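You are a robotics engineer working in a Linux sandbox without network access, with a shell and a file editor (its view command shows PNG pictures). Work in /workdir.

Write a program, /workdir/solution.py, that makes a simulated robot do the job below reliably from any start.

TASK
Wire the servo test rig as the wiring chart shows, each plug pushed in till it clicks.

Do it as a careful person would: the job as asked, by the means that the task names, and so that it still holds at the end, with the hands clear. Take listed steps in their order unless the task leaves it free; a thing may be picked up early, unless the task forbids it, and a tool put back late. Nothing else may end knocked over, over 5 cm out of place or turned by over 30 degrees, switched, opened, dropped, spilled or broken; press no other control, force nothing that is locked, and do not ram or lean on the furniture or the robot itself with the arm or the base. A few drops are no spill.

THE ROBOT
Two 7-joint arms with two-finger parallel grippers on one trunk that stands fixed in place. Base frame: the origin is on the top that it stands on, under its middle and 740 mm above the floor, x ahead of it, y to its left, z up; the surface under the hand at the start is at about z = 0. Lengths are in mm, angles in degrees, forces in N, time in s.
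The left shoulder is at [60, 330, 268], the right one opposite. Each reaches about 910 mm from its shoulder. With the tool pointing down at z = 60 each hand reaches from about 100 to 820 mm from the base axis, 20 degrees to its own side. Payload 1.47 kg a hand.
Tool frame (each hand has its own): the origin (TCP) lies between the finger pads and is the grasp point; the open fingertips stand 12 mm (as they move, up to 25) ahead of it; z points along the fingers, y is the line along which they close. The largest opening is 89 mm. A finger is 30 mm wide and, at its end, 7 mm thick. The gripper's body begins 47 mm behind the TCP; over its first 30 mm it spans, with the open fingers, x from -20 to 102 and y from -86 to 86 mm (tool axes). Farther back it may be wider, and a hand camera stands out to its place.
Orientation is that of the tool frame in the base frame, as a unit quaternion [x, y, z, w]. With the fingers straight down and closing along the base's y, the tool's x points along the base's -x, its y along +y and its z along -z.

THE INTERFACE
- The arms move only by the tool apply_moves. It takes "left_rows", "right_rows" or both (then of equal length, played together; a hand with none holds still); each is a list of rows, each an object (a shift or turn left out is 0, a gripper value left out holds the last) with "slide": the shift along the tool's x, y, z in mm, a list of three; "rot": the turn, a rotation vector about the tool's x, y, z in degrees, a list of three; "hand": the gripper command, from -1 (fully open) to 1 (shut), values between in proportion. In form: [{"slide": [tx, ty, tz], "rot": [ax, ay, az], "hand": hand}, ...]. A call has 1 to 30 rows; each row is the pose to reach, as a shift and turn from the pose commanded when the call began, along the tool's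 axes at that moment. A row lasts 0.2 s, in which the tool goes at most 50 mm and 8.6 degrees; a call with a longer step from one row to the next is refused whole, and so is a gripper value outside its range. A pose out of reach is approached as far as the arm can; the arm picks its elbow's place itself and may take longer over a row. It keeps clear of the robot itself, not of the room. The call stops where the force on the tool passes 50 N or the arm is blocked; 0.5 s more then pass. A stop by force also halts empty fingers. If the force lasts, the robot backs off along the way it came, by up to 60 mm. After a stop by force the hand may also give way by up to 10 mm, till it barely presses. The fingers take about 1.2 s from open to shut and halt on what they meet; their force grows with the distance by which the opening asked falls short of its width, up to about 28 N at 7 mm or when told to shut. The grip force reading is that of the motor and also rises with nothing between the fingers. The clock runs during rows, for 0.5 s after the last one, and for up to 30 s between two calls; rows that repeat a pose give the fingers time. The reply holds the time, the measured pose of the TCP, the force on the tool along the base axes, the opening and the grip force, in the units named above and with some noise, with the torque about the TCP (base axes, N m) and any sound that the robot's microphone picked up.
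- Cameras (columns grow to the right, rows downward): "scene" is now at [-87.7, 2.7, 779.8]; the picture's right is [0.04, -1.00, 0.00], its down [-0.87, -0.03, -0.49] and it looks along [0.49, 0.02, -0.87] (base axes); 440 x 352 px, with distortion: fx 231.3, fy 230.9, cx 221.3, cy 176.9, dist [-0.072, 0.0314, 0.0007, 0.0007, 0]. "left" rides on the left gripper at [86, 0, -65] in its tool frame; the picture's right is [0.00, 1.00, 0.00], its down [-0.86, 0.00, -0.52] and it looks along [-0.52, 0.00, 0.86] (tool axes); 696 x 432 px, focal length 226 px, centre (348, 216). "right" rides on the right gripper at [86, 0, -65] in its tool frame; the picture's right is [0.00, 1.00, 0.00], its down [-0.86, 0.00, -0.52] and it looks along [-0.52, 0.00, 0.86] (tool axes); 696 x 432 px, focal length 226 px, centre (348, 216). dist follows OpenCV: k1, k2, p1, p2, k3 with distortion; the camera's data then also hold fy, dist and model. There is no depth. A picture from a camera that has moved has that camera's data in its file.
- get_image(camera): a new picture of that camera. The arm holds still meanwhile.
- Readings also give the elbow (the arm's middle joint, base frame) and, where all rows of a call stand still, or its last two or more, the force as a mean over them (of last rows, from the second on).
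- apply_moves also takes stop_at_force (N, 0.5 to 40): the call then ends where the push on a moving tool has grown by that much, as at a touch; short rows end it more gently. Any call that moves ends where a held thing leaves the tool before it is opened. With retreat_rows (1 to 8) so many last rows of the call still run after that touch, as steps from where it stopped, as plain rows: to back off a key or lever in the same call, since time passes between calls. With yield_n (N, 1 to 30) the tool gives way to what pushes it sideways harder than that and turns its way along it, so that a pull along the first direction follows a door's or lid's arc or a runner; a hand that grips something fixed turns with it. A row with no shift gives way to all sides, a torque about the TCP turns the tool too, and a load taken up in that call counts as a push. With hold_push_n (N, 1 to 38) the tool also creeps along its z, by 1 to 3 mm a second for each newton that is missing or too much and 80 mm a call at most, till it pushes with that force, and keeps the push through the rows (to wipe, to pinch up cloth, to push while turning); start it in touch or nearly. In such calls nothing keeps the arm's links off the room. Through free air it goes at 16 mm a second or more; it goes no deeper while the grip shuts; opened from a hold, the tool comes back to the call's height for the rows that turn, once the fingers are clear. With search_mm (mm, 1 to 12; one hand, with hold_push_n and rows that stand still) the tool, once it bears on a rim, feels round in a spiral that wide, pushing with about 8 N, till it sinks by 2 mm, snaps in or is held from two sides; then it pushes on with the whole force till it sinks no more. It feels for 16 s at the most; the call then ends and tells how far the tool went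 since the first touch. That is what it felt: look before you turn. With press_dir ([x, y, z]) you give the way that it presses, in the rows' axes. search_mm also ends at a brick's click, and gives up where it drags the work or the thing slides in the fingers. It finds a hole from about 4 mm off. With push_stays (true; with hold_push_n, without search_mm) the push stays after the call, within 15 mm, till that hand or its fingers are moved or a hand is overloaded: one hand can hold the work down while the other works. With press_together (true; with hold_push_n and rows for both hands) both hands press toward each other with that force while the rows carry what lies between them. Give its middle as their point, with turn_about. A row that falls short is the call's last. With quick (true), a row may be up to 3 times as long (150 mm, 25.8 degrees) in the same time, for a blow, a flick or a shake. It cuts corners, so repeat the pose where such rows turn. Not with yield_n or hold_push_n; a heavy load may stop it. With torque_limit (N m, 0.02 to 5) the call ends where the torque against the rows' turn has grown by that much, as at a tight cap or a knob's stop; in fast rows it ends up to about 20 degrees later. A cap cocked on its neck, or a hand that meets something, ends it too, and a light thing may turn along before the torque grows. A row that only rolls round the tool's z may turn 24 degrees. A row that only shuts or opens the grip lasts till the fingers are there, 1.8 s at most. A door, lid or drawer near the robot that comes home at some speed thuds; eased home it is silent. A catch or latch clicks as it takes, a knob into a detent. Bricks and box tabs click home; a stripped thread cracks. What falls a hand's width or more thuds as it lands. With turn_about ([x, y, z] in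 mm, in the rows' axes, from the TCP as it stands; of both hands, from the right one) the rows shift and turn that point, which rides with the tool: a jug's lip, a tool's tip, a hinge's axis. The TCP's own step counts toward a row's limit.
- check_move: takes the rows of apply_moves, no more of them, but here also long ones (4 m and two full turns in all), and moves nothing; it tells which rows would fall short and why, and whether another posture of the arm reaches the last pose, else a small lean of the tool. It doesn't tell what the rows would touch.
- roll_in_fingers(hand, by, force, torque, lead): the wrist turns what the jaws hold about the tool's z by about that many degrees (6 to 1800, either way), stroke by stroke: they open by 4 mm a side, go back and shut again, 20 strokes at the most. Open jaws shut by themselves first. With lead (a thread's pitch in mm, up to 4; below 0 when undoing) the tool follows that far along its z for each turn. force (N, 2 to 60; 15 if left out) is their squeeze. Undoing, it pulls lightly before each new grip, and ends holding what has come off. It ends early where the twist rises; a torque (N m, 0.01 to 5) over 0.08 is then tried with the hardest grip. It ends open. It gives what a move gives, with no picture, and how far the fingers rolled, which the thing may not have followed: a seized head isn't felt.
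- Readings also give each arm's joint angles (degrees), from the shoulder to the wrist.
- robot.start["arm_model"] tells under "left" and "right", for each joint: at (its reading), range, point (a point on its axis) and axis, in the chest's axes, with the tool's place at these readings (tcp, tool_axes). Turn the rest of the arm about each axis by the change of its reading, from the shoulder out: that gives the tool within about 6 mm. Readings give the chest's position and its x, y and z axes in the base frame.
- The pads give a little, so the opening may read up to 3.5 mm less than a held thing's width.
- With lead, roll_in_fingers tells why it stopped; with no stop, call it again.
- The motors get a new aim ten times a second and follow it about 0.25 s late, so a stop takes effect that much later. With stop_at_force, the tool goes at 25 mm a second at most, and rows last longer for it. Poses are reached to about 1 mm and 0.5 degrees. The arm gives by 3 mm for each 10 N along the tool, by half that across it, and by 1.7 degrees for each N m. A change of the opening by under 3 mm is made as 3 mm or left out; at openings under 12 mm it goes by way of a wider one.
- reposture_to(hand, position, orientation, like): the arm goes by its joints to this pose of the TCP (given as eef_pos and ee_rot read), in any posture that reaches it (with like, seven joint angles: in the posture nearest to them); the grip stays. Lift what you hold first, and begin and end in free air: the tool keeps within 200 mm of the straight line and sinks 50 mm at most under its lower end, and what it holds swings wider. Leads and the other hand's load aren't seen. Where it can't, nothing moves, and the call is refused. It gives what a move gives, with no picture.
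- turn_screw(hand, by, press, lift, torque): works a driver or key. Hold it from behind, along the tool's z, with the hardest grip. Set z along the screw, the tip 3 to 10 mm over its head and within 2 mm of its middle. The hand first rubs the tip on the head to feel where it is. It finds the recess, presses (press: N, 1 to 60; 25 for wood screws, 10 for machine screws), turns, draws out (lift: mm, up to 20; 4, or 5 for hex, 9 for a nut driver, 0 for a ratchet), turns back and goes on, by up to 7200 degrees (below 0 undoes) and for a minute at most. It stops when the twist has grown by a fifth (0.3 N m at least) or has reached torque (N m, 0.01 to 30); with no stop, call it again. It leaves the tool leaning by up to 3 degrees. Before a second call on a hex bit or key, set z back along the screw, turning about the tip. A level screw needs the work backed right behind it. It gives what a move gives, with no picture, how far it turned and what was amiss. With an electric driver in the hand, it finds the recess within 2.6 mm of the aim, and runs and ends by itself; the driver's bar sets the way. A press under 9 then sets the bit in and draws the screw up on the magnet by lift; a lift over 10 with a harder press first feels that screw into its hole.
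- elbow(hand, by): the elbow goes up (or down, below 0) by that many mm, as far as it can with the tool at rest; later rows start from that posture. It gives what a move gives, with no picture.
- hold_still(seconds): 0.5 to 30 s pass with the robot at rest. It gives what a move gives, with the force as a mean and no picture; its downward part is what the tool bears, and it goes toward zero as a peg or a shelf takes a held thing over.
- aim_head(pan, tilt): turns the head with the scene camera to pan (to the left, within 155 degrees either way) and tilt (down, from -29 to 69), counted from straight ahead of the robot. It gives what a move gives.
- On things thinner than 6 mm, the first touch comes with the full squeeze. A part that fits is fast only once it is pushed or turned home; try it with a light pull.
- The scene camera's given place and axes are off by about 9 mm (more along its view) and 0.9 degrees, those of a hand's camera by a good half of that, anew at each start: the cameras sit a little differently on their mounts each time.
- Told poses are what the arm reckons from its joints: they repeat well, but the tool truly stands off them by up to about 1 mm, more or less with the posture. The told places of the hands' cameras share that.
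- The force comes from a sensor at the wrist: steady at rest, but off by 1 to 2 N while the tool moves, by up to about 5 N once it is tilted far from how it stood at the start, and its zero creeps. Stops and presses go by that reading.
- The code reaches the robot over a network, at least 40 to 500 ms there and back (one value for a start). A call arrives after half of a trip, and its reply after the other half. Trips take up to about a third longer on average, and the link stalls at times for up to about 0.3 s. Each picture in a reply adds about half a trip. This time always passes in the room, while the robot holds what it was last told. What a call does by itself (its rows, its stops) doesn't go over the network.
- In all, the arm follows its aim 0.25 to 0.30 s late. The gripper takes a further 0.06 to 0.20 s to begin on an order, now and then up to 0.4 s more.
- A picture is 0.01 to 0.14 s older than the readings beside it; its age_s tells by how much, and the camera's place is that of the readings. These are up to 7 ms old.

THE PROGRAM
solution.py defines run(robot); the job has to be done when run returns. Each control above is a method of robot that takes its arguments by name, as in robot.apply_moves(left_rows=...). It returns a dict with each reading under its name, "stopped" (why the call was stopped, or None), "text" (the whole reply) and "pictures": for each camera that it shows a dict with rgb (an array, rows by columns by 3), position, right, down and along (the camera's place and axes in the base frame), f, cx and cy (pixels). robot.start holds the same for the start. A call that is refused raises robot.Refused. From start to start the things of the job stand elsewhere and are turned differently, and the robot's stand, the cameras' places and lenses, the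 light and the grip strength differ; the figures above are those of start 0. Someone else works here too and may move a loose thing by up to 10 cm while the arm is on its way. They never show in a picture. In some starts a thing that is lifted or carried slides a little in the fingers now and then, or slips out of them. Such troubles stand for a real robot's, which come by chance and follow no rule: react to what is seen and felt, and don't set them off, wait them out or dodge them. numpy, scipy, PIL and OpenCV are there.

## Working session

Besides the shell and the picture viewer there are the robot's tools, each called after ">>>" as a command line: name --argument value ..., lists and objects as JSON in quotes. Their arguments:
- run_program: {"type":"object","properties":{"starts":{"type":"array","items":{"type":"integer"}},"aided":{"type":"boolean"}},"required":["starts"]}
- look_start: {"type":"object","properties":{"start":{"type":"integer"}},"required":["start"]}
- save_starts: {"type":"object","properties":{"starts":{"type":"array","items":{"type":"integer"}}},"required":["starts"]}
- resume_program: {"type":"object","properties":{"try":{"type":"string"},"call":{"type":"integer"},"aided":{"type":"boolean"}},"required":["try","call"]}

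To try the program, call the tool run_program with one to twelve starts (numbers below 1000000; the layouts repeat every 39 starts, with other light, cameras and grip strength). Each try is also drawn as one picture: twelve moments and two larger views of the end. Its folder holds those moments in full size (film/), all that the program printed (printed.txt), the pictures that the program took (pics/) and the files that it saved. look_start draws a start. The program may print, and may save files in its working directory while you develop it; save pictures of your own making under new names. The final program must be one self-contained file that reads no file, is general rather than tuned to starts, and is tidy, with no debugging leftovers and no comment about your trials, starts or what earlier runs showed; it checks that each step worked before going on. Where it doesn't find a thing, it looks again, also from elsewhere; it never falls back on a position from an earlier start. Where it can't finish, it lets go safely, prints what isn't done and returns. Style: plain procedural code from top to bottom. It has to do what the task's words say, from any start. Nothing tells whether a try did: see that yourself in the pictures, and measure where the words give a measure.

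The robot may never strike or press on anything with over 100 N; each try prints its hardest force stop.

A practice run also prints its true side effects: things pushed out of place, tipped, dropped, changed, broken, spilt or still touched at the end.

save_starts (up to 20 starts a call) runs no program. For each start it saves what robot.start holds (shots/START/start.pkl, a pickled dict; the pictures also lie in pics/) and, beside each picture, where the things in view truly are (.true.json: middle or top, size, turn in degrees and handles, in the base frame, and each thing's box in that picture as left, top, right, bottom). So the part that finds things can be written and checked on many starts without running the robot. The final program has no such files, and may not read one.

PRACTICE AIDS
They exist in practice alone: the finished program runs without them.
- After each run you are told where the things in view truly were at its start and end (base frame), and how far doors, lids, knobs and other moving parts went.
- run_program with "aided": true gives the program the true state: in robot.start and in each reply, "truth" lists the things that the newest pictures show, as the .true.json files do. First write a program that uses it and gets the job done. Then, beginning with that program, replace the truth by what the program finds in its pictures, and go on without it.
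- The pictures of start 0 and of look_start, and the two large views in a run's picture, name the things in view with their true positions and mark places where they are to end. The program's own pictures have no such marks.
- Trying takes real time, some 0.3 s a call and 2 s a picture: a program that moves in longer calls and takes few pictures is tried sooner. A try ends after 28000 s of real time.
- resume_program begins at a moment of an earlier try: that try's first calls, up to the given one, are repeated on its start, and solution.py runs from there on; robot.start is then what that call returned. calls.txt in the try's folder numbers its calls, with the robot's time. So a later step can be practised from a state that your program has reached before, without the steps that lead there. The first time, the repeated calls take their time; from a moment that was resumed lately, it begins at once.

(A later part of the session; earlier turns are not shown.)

View /workdir/tmp/v8.png

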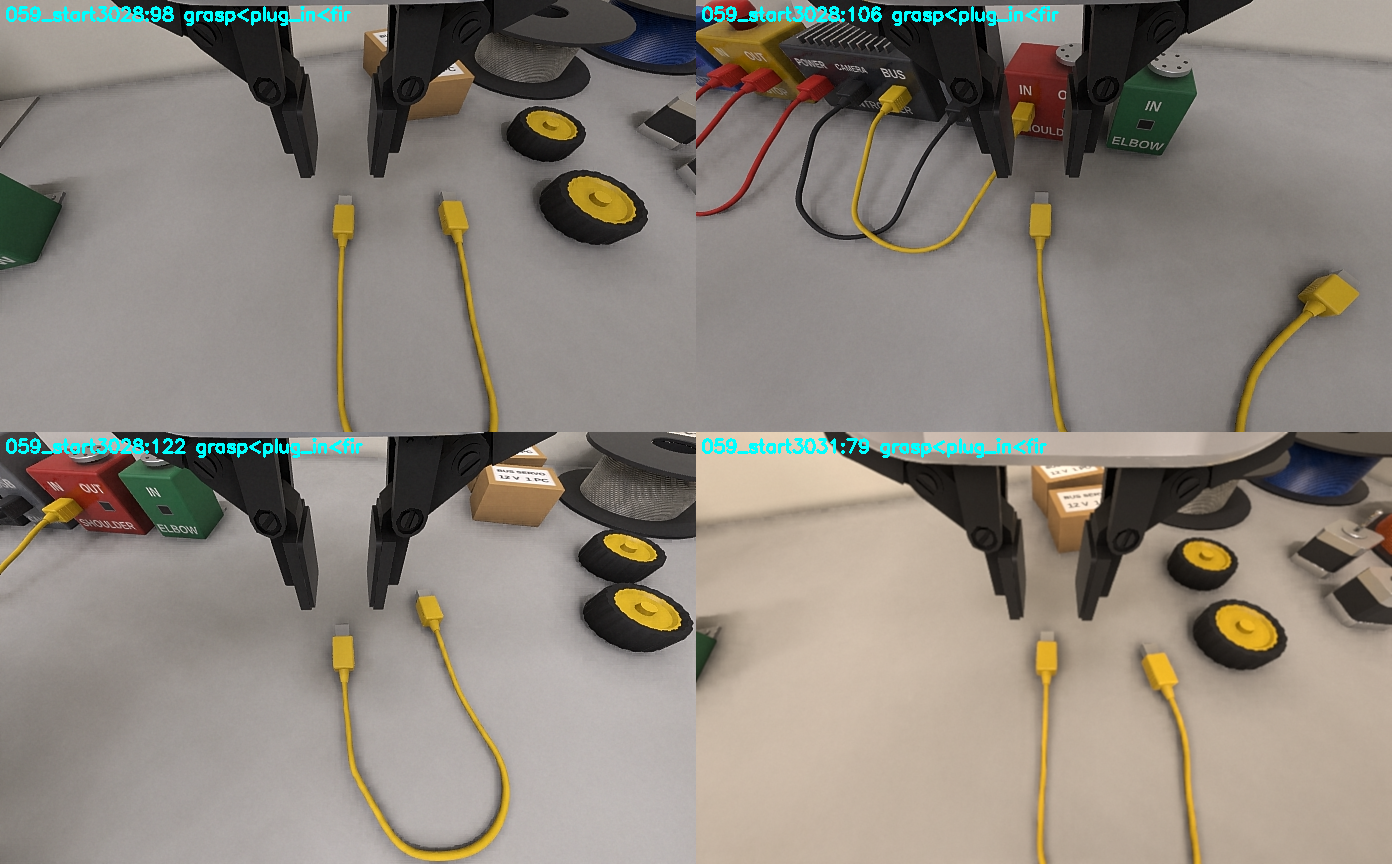

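```bash
cd /workdir; cat src/50_handle*
```

```text
# ---------------------------------------------------------------- handling the leads


def off_rig(points):
    """How far the nearest of the points lies in front of the rig or beyond its ends."""
    back, left = from_rig(rigs["right"], points)
    return np.maximum(back, abs(left) - RIG_HALF_LENGTH).min()


def rig_clearance(place, yaw):
    """The gap between the rig and the gripper's body when the fingers are down on the table."""
    return off_rig([place + ahead * toward(yaw) + side * half * toward(yaw + 90)
                    for ahead, half in ((20, 62), (20, 30), (-20, 62), (-105, 45)) for side in (-1, 1)])


def finger_clearance(place, yaw, obstacles):
    """The gap between the obstacles and the fingers when they come down round a cable."""
    offsets = obstacles - place
    return np.maximum(abs(offsets @ toward(yaw)) - 17, abs(offsets @ toward(yaw + 90)) - 16).min()


def misses_at(place):
    return sum(np.linalg.norm(place - miss) < 12 for miss in missed)


def lower(hand, place, yaw, height):
    """Bring the open fingers down to this height or gently onto the table, unless they meet something on the way."""
    brisk = max(height, TOUCH_HEIGHT + 3)
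    free = glide(hand, [[*place, height + 50, yaw]]) and glide(hand, [[*place, brisk, yaw]], step=20, stop_at_force=5)
    if free and brisk > height:
        glide(hand, [[*place, height, yaw]], step=0.7, stop_at_force=4)
    return np.linalg.norm(pose(hand)[0][:2] - place) < 4 and pose(hand)[0][2] < max(height + 1.8, TOUCH_HEIGHT + 1.4)


def rest_shape(apex, heading):
    """Points and directions along a relaxed lead, 5 mm apart, from the nose of its left plug to that of the right."""
    directions = heading + 270 + np.clip(np.arange(-42, 43) * 7.2, -90, 90)
    points = np.cumsum(5 * toward(directions).T, axis=0)
    return points - points[42] + apex, directions


def laying_arc(goal, heading, hang):
    """The tool's way down with a hanging lead. It keeps the lead taut, so that the plugs trail and fall flat."""
    arc = [(1.03, 1.37), (1.02, 0.95), (0.63, 0.93), (0.41, 0.78), (0.17, 0.51), (0.04, 0.3),
           (0, (TOUCH_HEIGHT + 4) / hang)]
    return np.array([[*(goal + hang * ahead * toward(heading)), hang * height] for ahead, height in arc])


def plugging_room(place, heading, name):
    """For the hand that can best take a plug from here to a socket: its room, the hand and the turns for its yaw."""
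    front, place = by_rig(rigs["right"], 50, SOCKETS[name][0]), place - GRASP_BACK * toward(heading)
    options = []
    for hand in HANDS:
        room, turns = arm_room(hand, [(place, heading), (front, 0)])
        far_across = -SIDE[hand] * yaw_of(front - SHOULDER[hand]) > 52
        score = min(room, 10 if far_across else 30) - np.linalg.norm(front - SHOULDER[hand]) / 100
        options.append((score, room, hand, turns))
    _, room, hand, turns = max(options)
    return min(room, rig_clearance(place, heading) - 3), hand, turns


def leading_end(left, names):
    """Which end of a lead lying so far left pulls the other after it on the way to its socket: 0 is the left one."""
    return int(left > np.mean([SOCKETS[name][0] for name in names]))


def spot_margin(apex, heading, obstacles, names):
    """The least room that a lead laid out here has to the obstacles, the rig, the robot and the table's ends.

    If it is to go into the named sockets next, the room that the arm has for that counts too.
    """
    points = rest_shape(apex, heading)[0]
    swept = np.vstack([points, points[[0, -1]] + 25 * toward(heading)])
    backs, lefts = from_rig(rigs["right"], swept)
    margins = [cdist(swept, obstacles).min(), off_rig(swept), backs.min() + 65,
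               lefts.min() - WORK_AREA[1] - 15, WORK_AREA[0] - lefts.max() - 15]
    margins += [rig_clearance(points[end], heading) + 25 for end in (0, -1)]
    margins += [np.linalg.norm(apex - SHOULDER[hand]) - 170 for hand in HANDS]
    if names:
        end = leading_end(lefts.mean(), names)
        margins.append(2 * plugging_room(points[-end] - 25 * toward(heading), heading, names[end])[0])
    return min(margins)


def free_spot(hand, home, obstacles, names):
    """Score, apex and heading of the best clear spot for a lead, as near its home as this hand gets."""
    spots = [(abs(off) / 10 + 15 * (abs(off) > 90) + abs(heading + 5) / 5 + abs(back - 200) / 50,
              by_rig(rigs["right"], back, home + off), heading)
             for off, back, heading in product(range(-750, 751, 15), range(180, 300, 15), range(-45, 46, 10))]
    best = (-np.inf, None, None)
    for cost, apex, heading in sorted(spots, key=lambda spot: spot[0]):
        if 40 - cost <= best[0]:
            break
        if arm_room(hand, [(point, heading + 90) for point in laying_arc(apex, heading, HANG + 50)[::6]])[0] > 3:
            score = min(40, spot_margin(apex, heading, obstacles, names)) - cost
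            best = max(best, (score, apex, heading), key=lambda spot: spot[0])
    return best


def pinch_at(hand, lead, index, yaw):
    """Take a point of the cable between the fingertips. A close look from over it tells how high it lies."""
    fingers(hand, 14)
    table, eye = map_table([look(hand)]), eye_on(lead["table"], lead["cable"][index])
    share, options = cv2.GaussianBlur(table[lead["colour"]], (0, 0), 1.5) / 0.7, []
    for height, offset in product(range(3, 80, 3), np.arange(-8, 8.1, 0.5)):
        piece = eye[:2] + (lead["cable"][index - 3:index + 4] - eye[:2]) * (eye[2] - height) / (eye[2] - MAP_LEVEL)
        piece = np.c_[piece + offset * toward(yaw + 90), [height] * 7]
        match = read_map(table, share, on_map(table["cameras"][0], piece)).mean()
        options.append((match - abs(offset) / 40 - height / 150, match, piece.mean(0)))
    _, match, point = max(options, key=lambda option: option[0])
    say('close', round(float(match), 2), np.round(point - [*lead["cable"][index], 0], 1))
    if match < 0.5:
        return False
    if lower(hand, point[:2], yaw, max(TOUCH_HEIGHT - 2.5, point[2] + 5)) and 0.6 < fingers(hand, 0) < 4.8:
        return True
    let_go(hand, 14)
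    return False


def pinch(lead, plans, obstacles):
    """Pinch a lead's cable by the best of several plans. Returns the hand and its way from there, or None.

    A plan gives a hand, a point of the cable, the last part of that point's way, the cable's direction at the end
    of it and a cost.
    """
    cable, options = lead["cable"], []
    for hand, index, way, direction, cost in plans:
        place, along = cable[index], yaw_of(cable[index + 3] - cable[index - 3])
        rest = np.delete(lead["outline"], np.s_[max(0, index - 8):min(len(cable), index + 9)], axis=0)
        clearance = finger_clearance(place, along, np.vstack([obstacles, rest]))
        on_top = read_map(lead["table"], lead["table"][lead["colour"]], cable[index - 1:index + 2]).mean()
        cost += 200 * max(0, 0.5 - on_top)
        cost += 35 * misses_at(place) ** 2 + np.interp(clearance, [-4, 0, 6], [120, 18, 0])
        for yaw in (along, wrap(along + 180)):
            last = yaw + wrap(direction - along)
            poses = [(place, yaw), (np.r_[place, way[0][2]], yaw), (way[0], last), (way[-1], last)]
            room, turns = arm_room(hand, poses)
            if room > 0 and rig_clearance(place, yaw) > 0:
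                score = min(room, 15) + 4 * min(rig_clearance(place, yaw) - 5, 0) - cost
                options.append((score, hand, index, yaw + turns, [[*point, last + turns] for point in way]))
    for _, hand, index, yaw, way in sorted(options, key=lambda option: -option[0])[:8]:
        say('pinch', lead["colour"], round(_), hand, index - len(cable) // 2, np.round(cable[index]), round(yaw), np.round(way[-1][:2]), round(way[-1][3]))
        if travel(hand, cable[index], HOVER_HEIGHT, yaw) and can_follow(hand, [[*cable[index], TOUCH_HEIGHT, yaw]]):
            if pinch_at(hand, lead, index, yaw):
                return hand, way
            missed.append(cable[index])
            break
    return None


def holds_cable(hand):
    return state[hand + "_gripper_width"] > 0.6


def let_go(hand, opening):
    fingers(hand, opening)
    to_height(hand, max(HOVER_HEIGHT, pose(hand)[0][2] + 70))


def move_lead(lead, home, obstacles, names):
    """Lift a loose lead by its cable, near the middle, and lay it out again at its home or on the way there.

    It goes straight up first, so that leads lying across it slide off. It must not hang long: the fingertips hold
    the cable at their very edge. True if they got hold of it.
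    """
    middle, plans = len(lead["cable"]) // 2, []
    span = min(18, middle - 4)
    for hand in HANDS:
        score, apex, heading = free_spot(hand, home, obstacles, names)
        say('free', hand, round(score), apex, heading)
        for off in range(-span, span + 1) if score > -np.inf else ():
            goal = apex - 4 * abs(off) * toward(heading) - 1.5 * off * toward(heading + 90)
            arc = laying_arc([max(goal[0], 140), goal[1]], heading, HANG + 5 * abs(off))
            if off_rig(arc[0]) > 5:
                plans.append((hand, middle + off, arc, heading - 90 + 2.5 * off, off ** 2 / 10 - score))
    held = pinch(lead, plans, obstacles)
    if held is None:
        return False
    hand, down = held
    place, yaw, lane = pose(hand)[0][:2], tool_angles[hand][0], rigs[hand][0] - 140
    across = [[lane, place[1] + np.clip(down[0][1] - place[1], -80, 80), down[0][2], yaw],
              [lane, *down[0][1:]], down[0]]
    legs = ([[*place, down[0][2], yaw]], 3.2), (across, 6), (down[1:], 3.2)
    if not all(holds_cable(hand) and sweep(hand, way, pace) for way, pace in legs):
        put_down(hand, [lane, pose(hand)[0][1]], tool_angles[hand][0])
    let_go(hand, 20)
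    return True


def draw_end(lead, fixed, name, back):
    """Draw the loose end of a lead that sits in the socket fixed to a clear place in front of the socket name."""
    rig, cable = rigs["right"], lead["cable"]
    side = np.sign(SOCKETS[name][0] - SOCKETS[fixed][0])
    points, directions = rest_shape(by_rig(rig, back, SOCKETS[name][0] - 30 * side), rig[2])
    points, directions = (points[9:], directions[9:]) if side > 0 else (points[:-9][::-1], directions[:-9][::-1] + 180)
    anchor, plans = by_rig(rig, 40, SOCKETS[fixed][0]), []
    for hand, index in product(HANDS, range(5, len(cable) - 22, 2)):
        reach = points[index] - anchor
        goal = anchor + reach * min(1, 0.85 * (CABLE_LENGTH - 5 * index) / np.linalg.norm(reach))
        way = np.array([[*goal, CARRY_HEIGHT - 15], [*goal, TOUCH_HEIGHT + 6]])
        plans.append((hand, index, way, directions[index], index))
    held = pinch(lead, plans, anchor[None])
    if held is not None:
        hand, way = held
        to_height(hand, CARRY_HEIGHT)
        if not (holds_cable(hand) and sweep(hand, way)):
            put_down(hand, pose(hand)[0][:2], tool_angles[hand][0])
        let_go(hand, 20)


def grasp(hand, plug, yaw):
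    """Take a plug from above by its sides, after a close look at it. True if the fingers have it and nothing else."""
    if not travel(hand, plug["place"] - GRASP_BACK * toward(yaw), HOVER_HEIGHT, yaw):
        return False
    fingers(hand, 28)
    close = [other for other in find_plugs(map_table([look(hand)]), plug["colour"])
             if np.linalg.norm(other["place"] - plug["place"]) < 16 and abs(wrap(other["heading"] - yaw)) < 30]
    if not close:
        return False
    yaw += wrap(close[0]["heading"] - yaw)
    if lower(hand, close[0]["place"] - GRASP_BACK * toward(yaw), yaw, GRASP_HEIGHT) and 12 < fingers(hand, 0) < 18.6:
        return True
    let_go(hand, 28)
    return False


def holds_plug(hand):
    return state[hand + "_gripper_width"] > 12


def before_socket(hand, name, gap, yaw, pitch, above=0):
    """The tool's pose that has the tip of the held plug so far in front of a socket."""
    left, colour = SOCKETS[name]
    tip = np.array([-(GRASP_BACK + PLUG_LENGTH / 2 + NOSE[colour]), 0, GRASP_HEIGHT - PLUG_HEIGHT / 2])
    return [*(np.r_[by_rig(rigs[hand], gap, left), SOCKET_HEIGHT + above] - orient(yaw, pitch) @ tip), yaw, pitch]


def line_up(hand, way, position, yaw):
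    """Go along a way to a position from which to push toward the rig. True if the arm has room to push there.

    Where the last joint would be near its end, turning too far and back leans the elbow to the side that frees
    that joint. Lowered on that side, the elbow stays calm during the push.
    """
    turned = twist(hand, position, yaw)
    extra = SIDE[hand] * np.clip(turned - np.clip(turned, 25, 335), -20, min(20, 398 - turned))
    if not glide(hand, [*way, [*position, yaw + extra], [*position, yaw]], step=25):
        return False
    if not 15 < turned < 345 and state[hand + "_elbow"][2] > LEANING_ELBOW + 10:
        note(robot.elbow(hand=hand, by=LEANING_ELBOW - state[hand + "_elbow"][2]))
    return abs(state[hand + "_joint angles"][0]) < 170


def carry(hand, name, yaw):
    """Lift the held plug and take it over the other leads to the front of a socket. True if it is still held."""
    place, held_yaw = pose(hand)[0][:2], tool_angles[hand][0]
    front = np.array(before_socket(hand, name, 28, yaw, 0)[:2])
    inward = place + min(20, np.linalg.norm(front - place)) * toward(yaw_of(front - place))
    way = [[*place, 45, held_yaw], [*inward, CARRY_HEIGHT, held_yaw],
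           [min(inward[0], front[0]), inward[1], CARRY_HEIGHT, held_yaw]]
    return line_up(hand, way, np.r_[front, CARRY_HEIGHT], yaw) and holds_plug(hand)


def press(hand, yaw):
    """Push the held plug toward the rig, feeling for the hole. True if it clicks."""
    sounds = len(heard)
    note(robot.apply_moves(**{hand + "_rows": [{}] * 5}, hold_push_n=22, search_mm=4,
                           press_dir=(pose(hand)[1].T @ [*toward(yaw), 0]).tolist()))
    return any("snap" in sound for sound in heard[sounds:])


def push_in(hand, name, yaw):
    """Push the held plug in till it clicks. The push tips the hand forward, so it begins leaning back."""
    for pitch, lift in PUSHES:
        way = [before_socket(hand, name, gap, yaw, pitch, lift + above) for gap, above in ((20, 6), (10, 0), (4, 0))]
        if not (glide(hand, way, step=15) and holds_plug(hand)):
            return False
        if press(hand, yaw):
            return True
        print(f"No click at {name}; backing off.")
        glide(hand, [[*(pose(hand)[0] - [*(22 * toward(yaw)), 0]), *tool_angles[hand]]], step=8)
    return False


def put_down(hand, place, yaw):
    """Set what the fingers still hold down on the table."""
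    if not holds_cable(hand):
        print(f"The lead has slipped out of the {hand} hand; looking for it again.")
        return
    to_height(hand, max(CARRY_HEIGHT, pose(hand)[0][2]))
    glide(hand, [[*place, pose(hand)[0][2], yaw]])
    glide(hand, [[*place, GRASP_HEIGHT + 3, yaw]], step=20, stop_at_force=4)


def pull_out(lead):
    """Draw a lead whose cable cannot be taken toward the middle of the table by one of its plugs."""
    side = -np.sign(lead["cable"][:, 1].mean())
    for plug in sorted(lead["plugs"], key=lambda plug: -side * plug["place"][1]):
        left = from_rig(rigs["right"], plug["place"])[1] + 170 * side
        name = min(SOCKETS, key=lambda name: abs(SOCKETS[name][0] - left))
        room, hand, turns = plugging_room(plug["place"], plug["heading"], name)
        say('pull_out', np.round(plug["place"]), name, round(room), hand)
        if room > 0 and grasp(hand, plug, plug["heading"] + turns):
            put_down(hand, by_rig(rigs[hand], 110, SOCKETS[name][0]), rigs[hand][2] + turns)
            let_go(hand, 28)
            return


def on_its_side(hand, plug):
    """Whether the held plug was taken by its broad faces and won't go in like that. The red ones have round tips."""
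    return plug["colour"] != "red" and state[hand + "_gripper_width"] < (PLUG_WIDTH + PLUG_HEIGHT) / 2


def roll_over(hand, plug, place, yaw, roll):
    """Tip a plug that was taken lying on its side onto a broad face at this place. True if it is then held again."""
    along = orient(yaw, 0, roll)[:, 2]
    tipped = np.r_[place, 17.5] - (GRASP_HEIGHT - PLUG_WIDTH / 2) * along
    to_height(hand, CARRY_HEIGHT)
    way = [[*place, CARRY_HEIGHT, yaw]] + [[*tipped[:2], z, yaw, 0, roll] for z in (CARRY_HEIGHT, tipped[2] + 8)]
    if glide(hand, way, step=25):
        glide(hand, [[*tipped, yaw, 0, roll]], step=1, stop_at_force=4)
    fingers(hand, PLUG_HEIGHT + 6)
    glide(hand, [[*(pose(hand)[0] - 40 * along), *tool_angles[hand]]], step=5)
    glide(hand, [[*pose(hand)[0][:2], HOVER_HEIGHT, *tool_angles[hand]], [*place, HOVER_HEIGHT, yaw]])
    return grasp(hand, dict(plug, place=place + GRASP_BACK * toward(yaw)), yaw)
```

```bash
cd /workdir; cat src/60_job*; cat src/10_head*; cat src/20_move*
```

```text
# ---------------------------------------------------------------- the job


def in_the_way(leads, line):
    """Whether this line's lead lies where the loop of an earlier line goes, or between such a lead and its sockets."""
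    back, left = from_rig(rigs["right"], leads[line]["outline"])
    return (any(((back < 180) & (left > SOCKETS[second][0] - 25)).any() for _, second in CHART[:line])
            or any(left_of(leads[line]) > left_of(other) for earlier, other in leads.items() if earlier < line))


def obstacles_for(leads, line):
    """Points on the other leads, the plugged loops and the arms' feet."""
    others = [lead["outline"] for other, lead in leads.items() if other != line]
    loops = [by_rig(rigs["right"], back, SOCKETS[name][0]) for name in seated for back in range(40, 190, 10)]
    return np.vstack([*others, *loops, *SHOULDER.values()])


def lay_out(leads, line, shift=0, names=()):
    """Move a line's lead toward its home. After a setback, first move a lead that lies close by, or pull it out."""
    cable = leads[line]["cable"]
    close = [other for other in leads if other != line and cdist(cable[10:-10], leads[other]["outline"]).min() < 20]
    setbacks[line] += 1
    if setbacks[line] % 4 == 2 and close:
        move_lead(leads[close[-1]], HOMES[close[-1]], obstacles_for(leads, close[-1]), ())
    elif setbacks[line] % 4 == 0:
        pull_out(leads[line])
    elif move_lead(leads[line], HOMES[line] + shift, obstacles_for(leads, line), names):
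        setbacks[line] = 0


def clear_ways(lines):
    """Lay aside every lead that would get in the way of an earlier one. Returns where the leads then lie."""
    leads = find_loose_leads(lines)
    while blocking := [line for line in leads if laid_aside.count(line) < 10 and in_the_way(leads, line)]:
        lay_out(leads, blocking[-1])
        laid_aside.append(blocking[-1])
        leads = find_loose_leads(lines)
    return leads


def can_plug(plug, heading, name):
    return plugging_room(plug["place"], heading, name)[0] > 0 and not misses_at(plug["place"])


def plug_in(plug, heading, name):
    """Take a plug from the table and plug it in, turning it from heading to the socket's direction."""
    _, hand, turns = plugging_room(plug["place"], heading, name)
    say('plug_in', name, np.round(plug["place"]), round(heading), 0, hand, 'clear', rig_clearance(plug["place"] - GRASP_BACK * toward(heading), heading))
    yaw, aside = rigs[hand][2] + turns, by_rig(rigs[hand], 110, SOCKETS[name][0])
    if not grasp(hand, plug, heading + turns):
        missed.append(plug["place"])
        return
    for roll in (55 * SIDE[hand], -55 * SIDE[hand]):
        if on_its_side(hand, plug) and not roll_over(hand, plug, aside, yaw, roll):
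            return
    taken = pose(hand)[0][:2], tool_angles[hand][0]
    if on_its_side(hand, plug) or not carry(hand, name, yaw):
        missed.append(plug["place"])
        put_down(hand, *taken)
    elif push_in(hand, name, yaw):
        seated.add(name)
    else:
        put_down(hand, aside, yaw)
    let_go(hand, 28)


def press_again(name, gap):
    """Take a plug where it sits in its socket and push it home."""
    hand = hand_for(SOCKETS[name][0])
    place = by_rig(rigs[hand], gap + PLUG_LENGTH / 2 + GRASP_BACK, SOCKETS[name][0])
    yaw = rigs[hand][2] + arm_room(hand, [(place, 0)])[1]
    if travel(hand, place, TRAVEL_HEIGHT, yaw) and line_up(hand, [], np.r_[place, HOVER_HEIGHT + 20], yaw):
        fingers(hand, 28)
        if lower(hand, place, yaw, GRASP_HEIGHT + SOCKET_HEIGHT - PLUG_HEIGHT / 2) and fingers(hand, 0) > 12:
            if press(hand, yaw) or gap < 2:
                seated.add(name)
        let_go(hand, 28)


def check_line(line):
    """Look at a line's sockets, push home what is not quite in and forget what has come out."""
    for name, gap in plug_gaps(CHART[line]).items():
        if gap is None or gap > 4:
            seated.discard(name)
        if gap is not None and name not in seated:
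            press_again(name, gap)


def first_end(line, tries):
    """Plug in one end of the loose lead, or lay the lead out for that. Returns where the other end will then be."""
    names, leads = CHART[line], clear_ways(range(line, len(CHART)))
    lead, middle = leads[line], (SOCKETS[names[0]][0] + SOCKETS[names[1]][0]) / 2
    ends = [(plug, plug["heading"], name) for plug, name in zip(lead["plugs"], names)]
    if leading_end(left_of(lead), names):
        ends.reverse()
    ends = [end for end in ends[:1 if tries < 4 else 2] if can_plug(*end)]
    twisted = abs(bend(lead["cable"]) - 180) > 80
    if ends and tries % 4 < 3 and not (twisted and tries < 2):
        plug_in(*ends[0])
    else:
        lay_out(leads, line, (0, 0, 120, -100)[tries % 4], names)
    return middle + np.clip(left_of(lead) - middle, -120, 120)


def second_end(line, tries, left):
    """Plug in the loose end of the half plugged lead, which is expected near left."""
    fixed, name = CHART[line] if CHART[line][0] in seated else CHART[line][::-1]
    lead = find_half_plugged(fixed, left)
    outward = 45 * np.sign(SOCKETS[name][0] - SOCKETS[fixed][0])
    end = (lead["plugs"][0], outward + wrap(lead["plugs"][0]["heading"] - outward), name) if lead["plugs"] else None
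    if end and tries % 4 < 3 and can_plug(*end):
        plug_in(*end)
    else:
        draw_end(lead, fixed, name, (240, 275, 215)[tries % 3])


def wire(line):
    """Plug both ends of a line's lead in."""
    names, tries = set(CHART[line]), [0, 0]
    left = np.mean([SOCKETS[name][0] for name in names])
    while (done := len(names & seated)) < 2:
        if tries[done] == 12:
            raise Unfinished("no plug goes into " + " or ".join(sorted(names - seated)))
        if done:
            second_end(line, tries[done], left)
        else:
            left = first_end(line, tries[done])
        tries[done] += 1
        if done or not names & seated:
            check_line(line)


def run(given):
    global robot
    robot = given
    note(robot.start)
    try:
        for hand in HANDS:
            calibrate(hand)
        for _ in range(3):
            for line in range(len(CHART)):
                wire(line)
            for line in reversed(range(len(CHART))):
                check_line(line)
            if len(seated) == len(SOCKETS):
                break
    except (Unfinished, robot.Refused) as reason:
        print("Stopped:", reason)
        for hand in HANDS:
            fingers(hand, 28)
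    for hand in HANDS:
        park(hand)
    missing = [name for name in SOCKETS if name not in seated]
    print("Not plugged: " + ", ".join(missing) if missing else "All ten plugs have clicked home.")
"""Wire the servo test rig as its chart shows.

The program finds the rig, calibrates both hand cameras on its sockets, maps the leads, lays aside
those that would end up under a plugged one, and then plugs the leads in the order of the chart.
Lengths are in mm and angles in degrees, in the robot's base frame.
"""
from itertools import product

import cv2
import numpy as np
from scipy.interpolate import interp1d
from scipy.ndimage import map_coordinates, uniform_filter1d
from scipy.optimize import least_squares
from scipy.spatial.distance import cdist
from scipy.spatial.transform import Rotation

# The rig: each socket's place to the left of the rig's middle, and the colour of its lead.
SOCKETS = {
    "battery OUT": (278.0, "red"),
    "stop IN": (194.0, "red"),
    "stop OUT": (146.0, "red"),
    "controller POWER": (73.0, "red"),
    "controller CAMERA": (23.0, "black"),
    "controller BUS": (-27.0, "yellow"),
    "camera USB": (-101.0, "black"),
    "shoulder IN": (-168.0, "yellow"),
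    "shoulder OUT": (-212.0, "yellow"),
    "elbow IN": (-285.0, "yellow"),
}
CHART = [
    ("battery OUT", "stop IN"),
    ("stop OUT", "controller POWER"),
    ("controller CAMERA", "camera USB"),
    ("controller BUS", "shoulder IN"),
    ("shoulder OUT", "elbow IN"),
]
SOCKET_HEIGHT = 36.0
HOLE = {"red": (3.05, None), "black": (6.4, 2.6), "yellow": (6.2, 4.4)}  # radius, or half width and height

# The leads.
PLUG_LENGTH, PLUG_WIDTH, PLUG_HEIGHT = 27.0, 16.5, 14.0
BOOT_END = 24.0  # from the middle of a plug's body back to where the bare cable begins
NOSE = {"red": 10.5, "black": 9.5, "yellow": 14.0}
CABLE_LENGTH = 325.0
HANG = 205.0  # from the tool down to the plugs' tips when a lead hangs by its middle
WORST_TRACE = 45.0

HANDS = ("left", "right")
SIDE = {"left": 1, "right": -1}
OTHER = {"left": "right", "right": "left"}
SHOULDER = {"left": np.array([60.0, 330.0]), "right": np.array([60.0, -330.0])}
REACH = 720.0  # of a tool that points down, from the foot of its shoulder
CAMERA_PLACE = np.array([86.0, 0.0, -65.0])
CAMERA_AXES = Rotation.from_euler("zy", [90, -31.1], degrees=True).as_matrix()

RIG_HALF_LENGTH = 315.0
WORK_AREA = (430.0, -730.0)  # the clear part of the table, to the left of the rig's middle
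MAP_LEVEL = 3.0
TRAVEL_HEIGHT = 190.0
HOVER_HEIGHT = 110.0
CARRY_HEIGHT = 85.0
LEANING_ELBOW = 525.0  # the height of the elbow for a push straight ahead of the shoulder
TOUCH_HEIGHT = 25.0  # of the tool with the fingertips on the table
GRASP_HEIGHT = 30.0  # of the tool on a plug, with room for a cable under the fingertips
GRASP_BACK = 4.5  # from the middle of the plug's body
# The tool's pitch and extra height for a push: for a plug that lay flat, then for those that lay tilted on a cable.
PUSHES = ((5, 0), (12, 1.5), (1, -1.5), (18, 3))
SURVEY = (-640, -470, -290, -100, 90, 280)  # the views of the table, to the left of the rig's middle
HOMES = (240, 20, -230, -495, -630)  # where each line's lead can wait without being in the way of an earlier one
# Views of the sockets: distance from the rig's face, place along it, height, yaw and pitch of the tool.
CALIBRATION_VIEWS = [(95, 80, 170, 0, 0), (95, 220, 170, 0, 0), (50, 220, 110, 0, 30), (55, 200, 110, 25, 20),
                     (55, 220, 65, 0, 0), (55, 70, 65, 0, 0), (55, 110, 110, -25, 20), (50, 60, 110, 0, 30),
                     (95, 20, 120, 0, 0)]

robot = None
state = {}  # the latest readings
heard = []  # the sounds so far
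parked = set()  # the hands that are out of the way
tool_angles = {hand: np.zeros(3) for hand in HANDS}  # hand: yaw (counted through full turns), pitch and roll
mounts = {hand: np.zeros(6) for hand in HANDS}  # hand: its camera's shift and turn off the nominal mount
seated = set()  # the sockets whose plug has clicked home
missed = []  # the places where a plug or a cable could not be taken
laid_aside = []  # the lines whose lead has been in the way, once for each time
setbacks = [0] * len(CHART)  # for each line: the tries since its lead was last lifted by the cable
rigs = {}  # hand: x, y and yaw of the middle of the rig's face, as that hand sees it


class Unfinished(Exception):
    """The job cannot be taken any further."""


# ---------------------------------------------------------------- geometry


def toward(yaw):
    return np.array([np.cos(np.radians(yaw)), np.sin(np.radians(yaw))])


def yaw_of(vector):
    return np.degrees(np.arctan2(vector[1], vector[0]))


def wrap(angle):
    return (angle + 180) % 360 - 180


def orient(yaw, pitch=0.0, roll=0.0):
    """Tool axes with the fingers down and the camera looking toward yaw."""
    return Rotation.from_euler("ZYX", [yaw, -pitch, roll], degrees=True).as_matrix() @ np.diag([-1.0, 1.0, -1.0])


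def by_rig(rig, back, left):
    """The point that lies so far back from the rig's face and so far left of its middle."""
    return rig[:2] - back * toward(rig[2]) + left * toward(rig[2] + 90)


def from_rig(rig, points):
    """How far back from the rig's face and how far left of its middle the points lie."""
    offset = np.asarray(points)[..., :2] - rig[:2]
    return -offset @ toward(rig[2]), offset @ toward(rig[2] + 90)


def socket_place(rig, name):
    return np.r_[by_rig(rig, 0, SOCKETS[name][0]), SOCKET_HEIGHT]


def project(picture, points):
    offset = np.asarray(points, float) - picture["position"]
    depth = np.maximum(offset @ picture["along"], 1.0)
    x, y = offset @ picture["right"] / depth, offset @ picture["down"] / depth
    if picture.get("dist") is not None:
        k1, k2, p1, p2, k3 = picture["dist"]
        r2 = x * x + y * y
        scale = 1 + r2 * (k1 + r2 * (k2 + r2 * k3))
        x, y = x * scale + 2 * p1 * x * y + p2 * (r2 + 2 * x * x), y * scale + p1 * (r2 + 2 * y * y) + 2 * p2 * x * y
    return np.stack([x * picture["f"] + picture["cx"], y * picture.get("fy", picture["f"]) + picture["cy"]], -1)


def resample(picture, points, image=None):
    """What the picture shows at a grid of points; zero outside it."""
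    pixels = project(picture, points).astype(np.float32)
    image = picture["rgb"].astype(np.float32) if image is None else image
    return cv2.remap(image, pixels[..., 0], pixels[..., 1], cv2.INTER_CUBIC)


def plane(origin, row_step, column_step, rows, columns):
    row, column = np.mgrid[:rows, :columns]
    return np.asarray(origin) + row[..., None] * np.asarray(row_step) + column[..., None] * np.asarray(column_step)


def mounted(picture, mount):
    """A hand camera's picture, with the camera placed by the tool's pose and the given mount."""
    axes = picture["tool"] @ Rotation.from_rotvec(mount[3:], degrees=True).as_matrix() @ CAMERA_AXES
    position = picture["tcp"] + picture["tool"] @ (CAMERA_PLACE + mount[:3])
    return dict(picture, position=position, right=axes[:, 0], down=axes[:, 1], along=axes[:, 2])


def peak(scores):
    """Row and column of the highest score, between the pixels."""
    row, column = np.unravel_index(scores.argmax(), scores.shape)
    if not (0 < row < scores.shape[0] - 1 and 0 < column < scores.shape[1] - 1):
        return None
    cuts = scores[row - 1:row + 2, column], scores[row, column - 1:column + 2]
    return np.array([row, column]) + [0.5 * (a - c) / min(a - 2 * b + c, -1e-9) for a, b, c in cuts]


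# ---------------------------------------------------------------- moving the arms


def listen(reply):
    """Keep the sounds that a reply tells of."""
    heard.extend(line for line in reply["text"].split("\n") if line.startswith("heard"))
    return reply


def note(reply):
    """Keep a reply's readings."""
    state.update(listen(reply))
    for hand in HANDS:
        yaw, pitch, roll = Rotation.from_matrix(pose(hand)[1] @ orient(0)).as_euler("ZYX", degrees=True)
        tool_angles[hand] = np.array([tool_angles[hand][0] + wrap(yaw - tool_angles[hand][0]), -pitch, roll])
    return reply


def pose(hand):
    return np.array(state[hand + "_eef_pos"], float), Rotation.from_quat(state[hand + "_ee_rot"]).as_matrix()


def twist(hand, place, yaw):
    """The tool's turn off pointing away from the shoulder. The last joint runs from 0 to 360 of it."""
    return SIDE[hand] * (yaw - yaw_of(place[:2] - SHOULDER[hand]))


def arm_room(hand, poses):
    """How easily the arm takes these (place, yaw) poses in one go, and the full turns to add to the yaws."""
    options = []
    for turns in (0, 360, -360):
        room = []
        for place, yaw in poses:
            distance, turned = np.linalg.norm(place[:2] - SHOULDER[hand]), twist(hand, place, yaw + turns)
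            height = place[2] if len(place) == 3 else TRAVEL_HEIGHT
            room += [turned + 40, 384 - turned - 2 * max(0, 240 - distance),
                     distance - 185, (REACH - np.hypot(distance, height + 15)) / 3,
                     np.linalg.norm(place[:2] - SHOULDER[OTHER[hand]]) - 210,
                     np.linalg.norm(place[:2] - 105 * toward(yaw) - SHOULDER[OTHER[hand]]) - 160]
        options.append((min(room), turns))
    return max(options, key=lambda option: option[0])


def rows_through(hand, poses):
    position, axes = pose(hand)
    return [{"slide": (axes.T @ (p[:3] - position)).tolist(),
             "rot": Rotation.from_matrix(axes.T @ orient(*p[3:])).as_rotvec(degrees=True).tolist()} for p in poses]


def steps_along(hand, way, step, turn):
    """Cut a way of (x, y, z, yaw, pitch, roll) points into short steps; angles left out are 0."""
    steps, last = [], np.r_[pose(hand)[0], tool_angles[hand]]
    for point in way:
        point = np.r_[point, np.zeros(6 - len(point))]
        count = np.ceil(max(1, np.linalg.norm((point - last)[:3]) / step, np.linalg.norm((point - last)[3:]) / turn))
        steps += [last + (point - last) * k / count for k in np.arange(1, count + 1)]
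        last = point
    return steps


def follow(hand, steps, **options):
    """Play the steps as the rows of one call. True if the tool came to the last one."""
    reply = note(robot.apply_moves(**{hand + "_rows": rows_through(hand, steps)}, **options))
    miss = np.r_[pose(hand)[0], tool_angles[hand]] - steps[-1]
    return not reply["stopped"] and np.linalg.norm(miss[:3]) < 6 and np.linalg.norm(miss[3:]) < 4


def glide(hand, way, step=35.0, **options):
    """Move the tool along straight lines through the points. True if it came to the last one."""
    steps = steps_along(hand, way, step, 7.5)
    steps.append(steps[-1])
    return all(follow(hand, steps[first:first + 20], **options) for first in range(0, len(steps), 20))


def sweep(hand, way, pace=2.5):
    """Like glide, with round corners and a gentle start and stop, so that a hanging lead does not swing.

    The pace is the mean number of 5 mm steps in a row, 6 at most.
    """
    steps = np.array([np.r_[pose(hand)[0], tool_angles[hand]]] + steps_along(hand, way, 5.0, 0.9))
    steps = uniform_filter1d(np.pad(steps, ((5, 5), (0, 0)), "edge"), 11, axis=0, mode="nearest")
    marks = np.linspace(0, len(steps) - 1, len(steps) // 180 + 2)
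    ease = (1 - np.cos(np.linspace(0, np.pi, min(31, int(marks[1] / pace) + 2))[1:])) / 2
    return all(follow(hand, interp1d(np.arange(len(steps)), steps, axis=0)(first + ease * (last - first)))
               for first, last in zip(marks, marks[1:]))


def to_height(hand, height=HOVER_HEIGHT):
    glide(hand, [[*pose(hand)[0][:2], height, *tool_angles[hand]]])


def can_follow(hand, way):
    steps = steps_along(hand, way, 200.0, 30.0)
    return "fall short" not in robot.check_move(**{hand + "_rows": rows_through(hand, steps[:30])})["text"]


def reposture(hand, position, yaw):
    """Move by the joints. The elbow stays up; near the shoulder it leans outward, so that the tool can come down."""
    bearing = -SIDE[hand] * yaw_of(position[:2] - SHOULDER[hand])
    lean = 30 * (np.linalg.norm(position[:2] - SHOULDER[hand]) < 240)
    like = [bearing + 0.6 * lean, -10, -lean, 130, 0, 60, twist(hand, position, yaw) - 180 + 0.6 * lean]
    try:
        note(robot.reposture_to(hand=hand, position=[float(v) for v in position], like=[float(v) for v in like],
                                orientation=Rotation.from_matrix(orient(yaw)).as_quat().tolist()))
    except robot.Refused:
        return False
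    tool_angles[hand][0] = yaw + wrap(tool_angles[hand][0] - yaw)
    return np.linalg.norm(pose(hand)[0] - position) < 6


def travel(hand, place, height, yaw):
    """Take the empty hand over a place, well above the table and with the elbow up."""
    if OTHER[hand] not in parked:
        park(OTHER[hand])
    parked.discard(hand)
    return hop(hand, place, height, yaw)


def hop(hand, place, height, yaw):
    """Swing the arm round its shoulder to over a place, then set the tool's turn and height."""
    if pose(hand)[0][2] < TRAVEL_HEIGHT - 20:
        to_height(hand, TRAVEL_HEIGHT)
    start, goal = pose(hand)[0], np.r_[place[:2], max(height, TRAVEL_HEIGHT)]
    turned = twist(hand, goal, yaw)
    first, last = ([np.linalg.norm(point[:2] - SHOULDER[hand]), yaw_of(point[:2] - SHOULDER[hand]),
                    point[2], np.clip(angle, 25, 335)]
                   for point, angle in ((start, state[hand + "_joint angles"][6] + 180), (goal, turned)))
    for distance, bearing, level, angle in np.linspace(first, last, 2 + int(np.linalg.norm(goal - start) / 300))[1:]:
        position = np.r_[SHOULDER[hand] + distance * toward(bearing), level]
        arrived = reposture(hand, position, bearing + SIDE[hand] * angle)
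    if not arrived or (last[3] == turned and height == goal[2]):
        return arrived
    return glide(hand, [[*goal, yaw], [*goal[:2], height, yaw]])


def park(hand):
    place = SHOULDER[hand] + 290 * toward(SIDE[hand] * 50)
    hop(hand, place, 300, SIDE[hand] * 110)
    parked.add(hand)


def fingers(hand, opening):
    """Open or shut the fingers, and tell the width that they come to."""
    if min(opening, state[hand + "_gripper_width"]) < 86:
        note(robot.apply_moves(**{hand + "_rows": [{"hand": 1 - opening / 44.5}]}))
    return state[hand + "_gripper_width"]


def look(hand):
    """A picture from a hand's camera, taken at rest."""
    note(robot.hold_still(seconds=0.5))
    picture = listen(robot.get_image(camera=hand))["pictures"][hand]
    u, _, v = np.linalg.svd(np.stack([picture["right"], picture["down"], picture["along"]], 1))
    picture = dict(picture, tool=u @ v @ CAMERA_AXES.T, tcp=pose(hand)[0], opening=state[hand + "_gripper_width"])
    return mounted(picture, mounts[hand])
```

```bash
cd /workdir; ls; ls tries 2>/dev/null | tail -30; cat mk.sh; cat evs.sh; cat dev*.py | head -120; cat exr.py ex14.py
```

```text
__pycache__
base.py
base2.py
dev.py
ed.py
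ev.py
evs.sh
ex1.py
ex10.py
ex11.py
ex12.py
ex13.py
ex14.py
ex2.py
ex3.py
ex4.py
ex5.py
ex6.py
ex7.py
ex8.py
ex9.py
exc.py
exr.py
fin.sh
final.py
lg.sh
mk.sh
mot.py
off.py
pics
regress.py
runs
sheet.py
shots
solution.py
src
start0
tmp
tools.py
#!/bin/bash
cd /workdir; cat src/*.py $1 dev.py > solution.py; python3 -m py_compile solution.py
#!/bin/bash
# story without the plain successful pushes
python3 /workdir/ev.py "$1" | grep -v -E '^  [a-z]+ [A-Z]+ \[[^]]*\] h-?[0-9]+ [lr] c[0-9]+ @[0-9]+ ok (S[0-9]+ \([0-9,]+\) )?$' | cut -c1-${2:-220}

# ======== development wrapper
import pickle, time, traceback, builtins
_OUT=open('log.txt','w'); LOG=[]; TAG=['']
def say(*a): builtins.print(*a,file=_OUT,flush=True)
def print(*a):
    say('##',*a); builtins.print(*a)
_STD=['time','chest','head','left_','right_','left joints','right joints','stops so far']
class Spy:
    def __init__(s,r): s.r=r; s.start=r.start; s.Refused=r.Refused; s.n=0
    def __getattr__(s,name):
        f=getattr(s.r,name)
        def g(**kw):
            import sys
            fr=sys._getframe(1); names=[]
            while fr and len(names)<4 and fr.f_code.co_name!='run': names+=[fr.f_code.co_name]*(fr.f_code.co_name[0]!='<'); fr=fr.f_back
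            where='<'.join(names); s.n+=1
            if s.n==1400: raise Unfinished('development limit on calls')
            try: r=f(**kw)
            except s.Refused as e:
                say(s.n,where,name,"REFUSED",str(e)[:200],str(kw)[:400]); raise
            if name=='get_image':
                c=kw['camera']; p=dict(r['pictures'][c]); p['rgb']=cv2.imencode('.png',p['rgb'])[1]
                LOG.append(dict(tag=where,cam=c,pic=p,state={k:v for k,v in state.items() if k not in('pictures','arm_model','truth')},truth=r.get('truth'),mount=mounts.get(c),rigs=dict(rigs),n=s.n))
                say(s.n,where,'PIC',len(LOG)-1,c)
            elif name=='check_move': say(s.n,where,'check',r['text'][:160])
            elif name!='hold_still' or 'heard' in r['text']:
                h=kw.get('hand') or ('left' if 'left_rows' in kw else 'right')
                extra=[l[:150].split('; the commanded')[0].replace('the %s tool went since the first touch: '%h,'').replace('stopped in row 5 (%s hand): it sank and bears again, or is held from two sides'%h,'sank') for l in r['text'].split('\n') if not any(l.startswith(x) for x in _STD)]
                R=Rotation.from_quat(r[h+'_ee_rot']).as_matrix()
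                say(s.n,where,h[0],*r[h+'_eef_pos'],'yaw %d'%yaw_of(-R[:,0])+(' pitch %.1f'%np.degrees(np.arcsin(-R[2,0])) if abs(R[2,0])>0.012 else ''),'F',*r[h+'_wrist_force'],'w',r[h+'_gripper_width'],r[h+'_grip_force'],'j',*np.round(r[h+'_joint angles']).astype(int)[[0,2,6]],'t',r['time'],('ELBOW %s'%r[h+'_elbow'] if r[h+'_elbow'][2]<400 else ''),extra or '')
            return r
        return g
_run=run
def run(r):
    try: _run(Spy(r))
    except Exception:
        say(traceback.format_exc()); builtins.print(traceback.format_exc()[-600:])
    finally: pickle.dump(LOG,open('log.pkl','wb'))
_job=run
def rerun(r,name,seats=()):
    global calibrate
    resume(r,name,0); seated.update(n for l in seats if not isinstance(l,str) for n in CHART[l]); seated.update(n for n in seats if isinstance(n,str))
    calibrate=lambda h:None
    _job(r)
def resume(r,run,n):
    "restore the program's state as it was at call n of a run"
    global robot
    import pickle
    robot=r; note(r.start)
    L=pickle.load(open(f'/workdir/runs/{run}/log.pkl','rb'))
    rigs.update(L[-1]['rigs'])
    for l in L:
        if l['mount'] is not None: mounts[l['cam']]=l['mount']
    for h in HANDS:
        p=pose(h)[0]
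        if abs(p[1])>500 and p[2]>280: parked.add(h)
        t=twist(h,p,tool_angles[h][0]); j=state[h+'_joint angles'][6]+180
        tool_angles[h][0]+=SIDE[h]*360*round((j-t)/360)
def tell(tag,c='',cam='scene'):
    T=robot.get_image(camera=cam)['truth']
    say(tag,[(q['name'][0],np.round(q['centre']).astype(int).tolist(),q['tilt'],round(q['yaw']+90),q['foot_top_z']) for q in T if 'plug' in q['name'] and (q['name'][0] in c or not c)])
def rel(tag,h,c,n=1):
  for k in range(n):
    T=robot.get_image(camera='scene')['truth']; p=pose(h)[0]
    say(tag,np.round(p).astype(int),[(np.round(q['centre']-p*[1,1,0]).astype(int).tolist(),q['tilt'],round(q['yaw']+90)) for q in T if 'plug' in q['name'] and q['name'][0]==c and np.linalg.norm(q['centre'][:2]-p[:2])<200])
def tops(tag):
    T=robot.get_image(camera='scene')['truth']
    say(tag,[(q['name'][0],np.round(q['centre'][:2]).astype(int).tolist(),int(q['top_z'])) for q in T if 'lead' in q['name'] and q['centre'][1]>-200],[(q['name'][0],int(q['centre'][2])) for q in T if 'plug' in q['name'] and q['centre'][2]>9])
def run(r):
    resume(r,'055_start3017',0)
    hand='right'; name='controller CAMERA'
    yaw=rigs[hand][2]+arm_room(hand,[(by_rig(rigs[hand],50,23),0)])[1]
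    say(tool_angles[hand],yaw)
    say(carry(hand,name,yaw), push_in(hand,name,yaw)); let_go(hand,28); park(hand)
```

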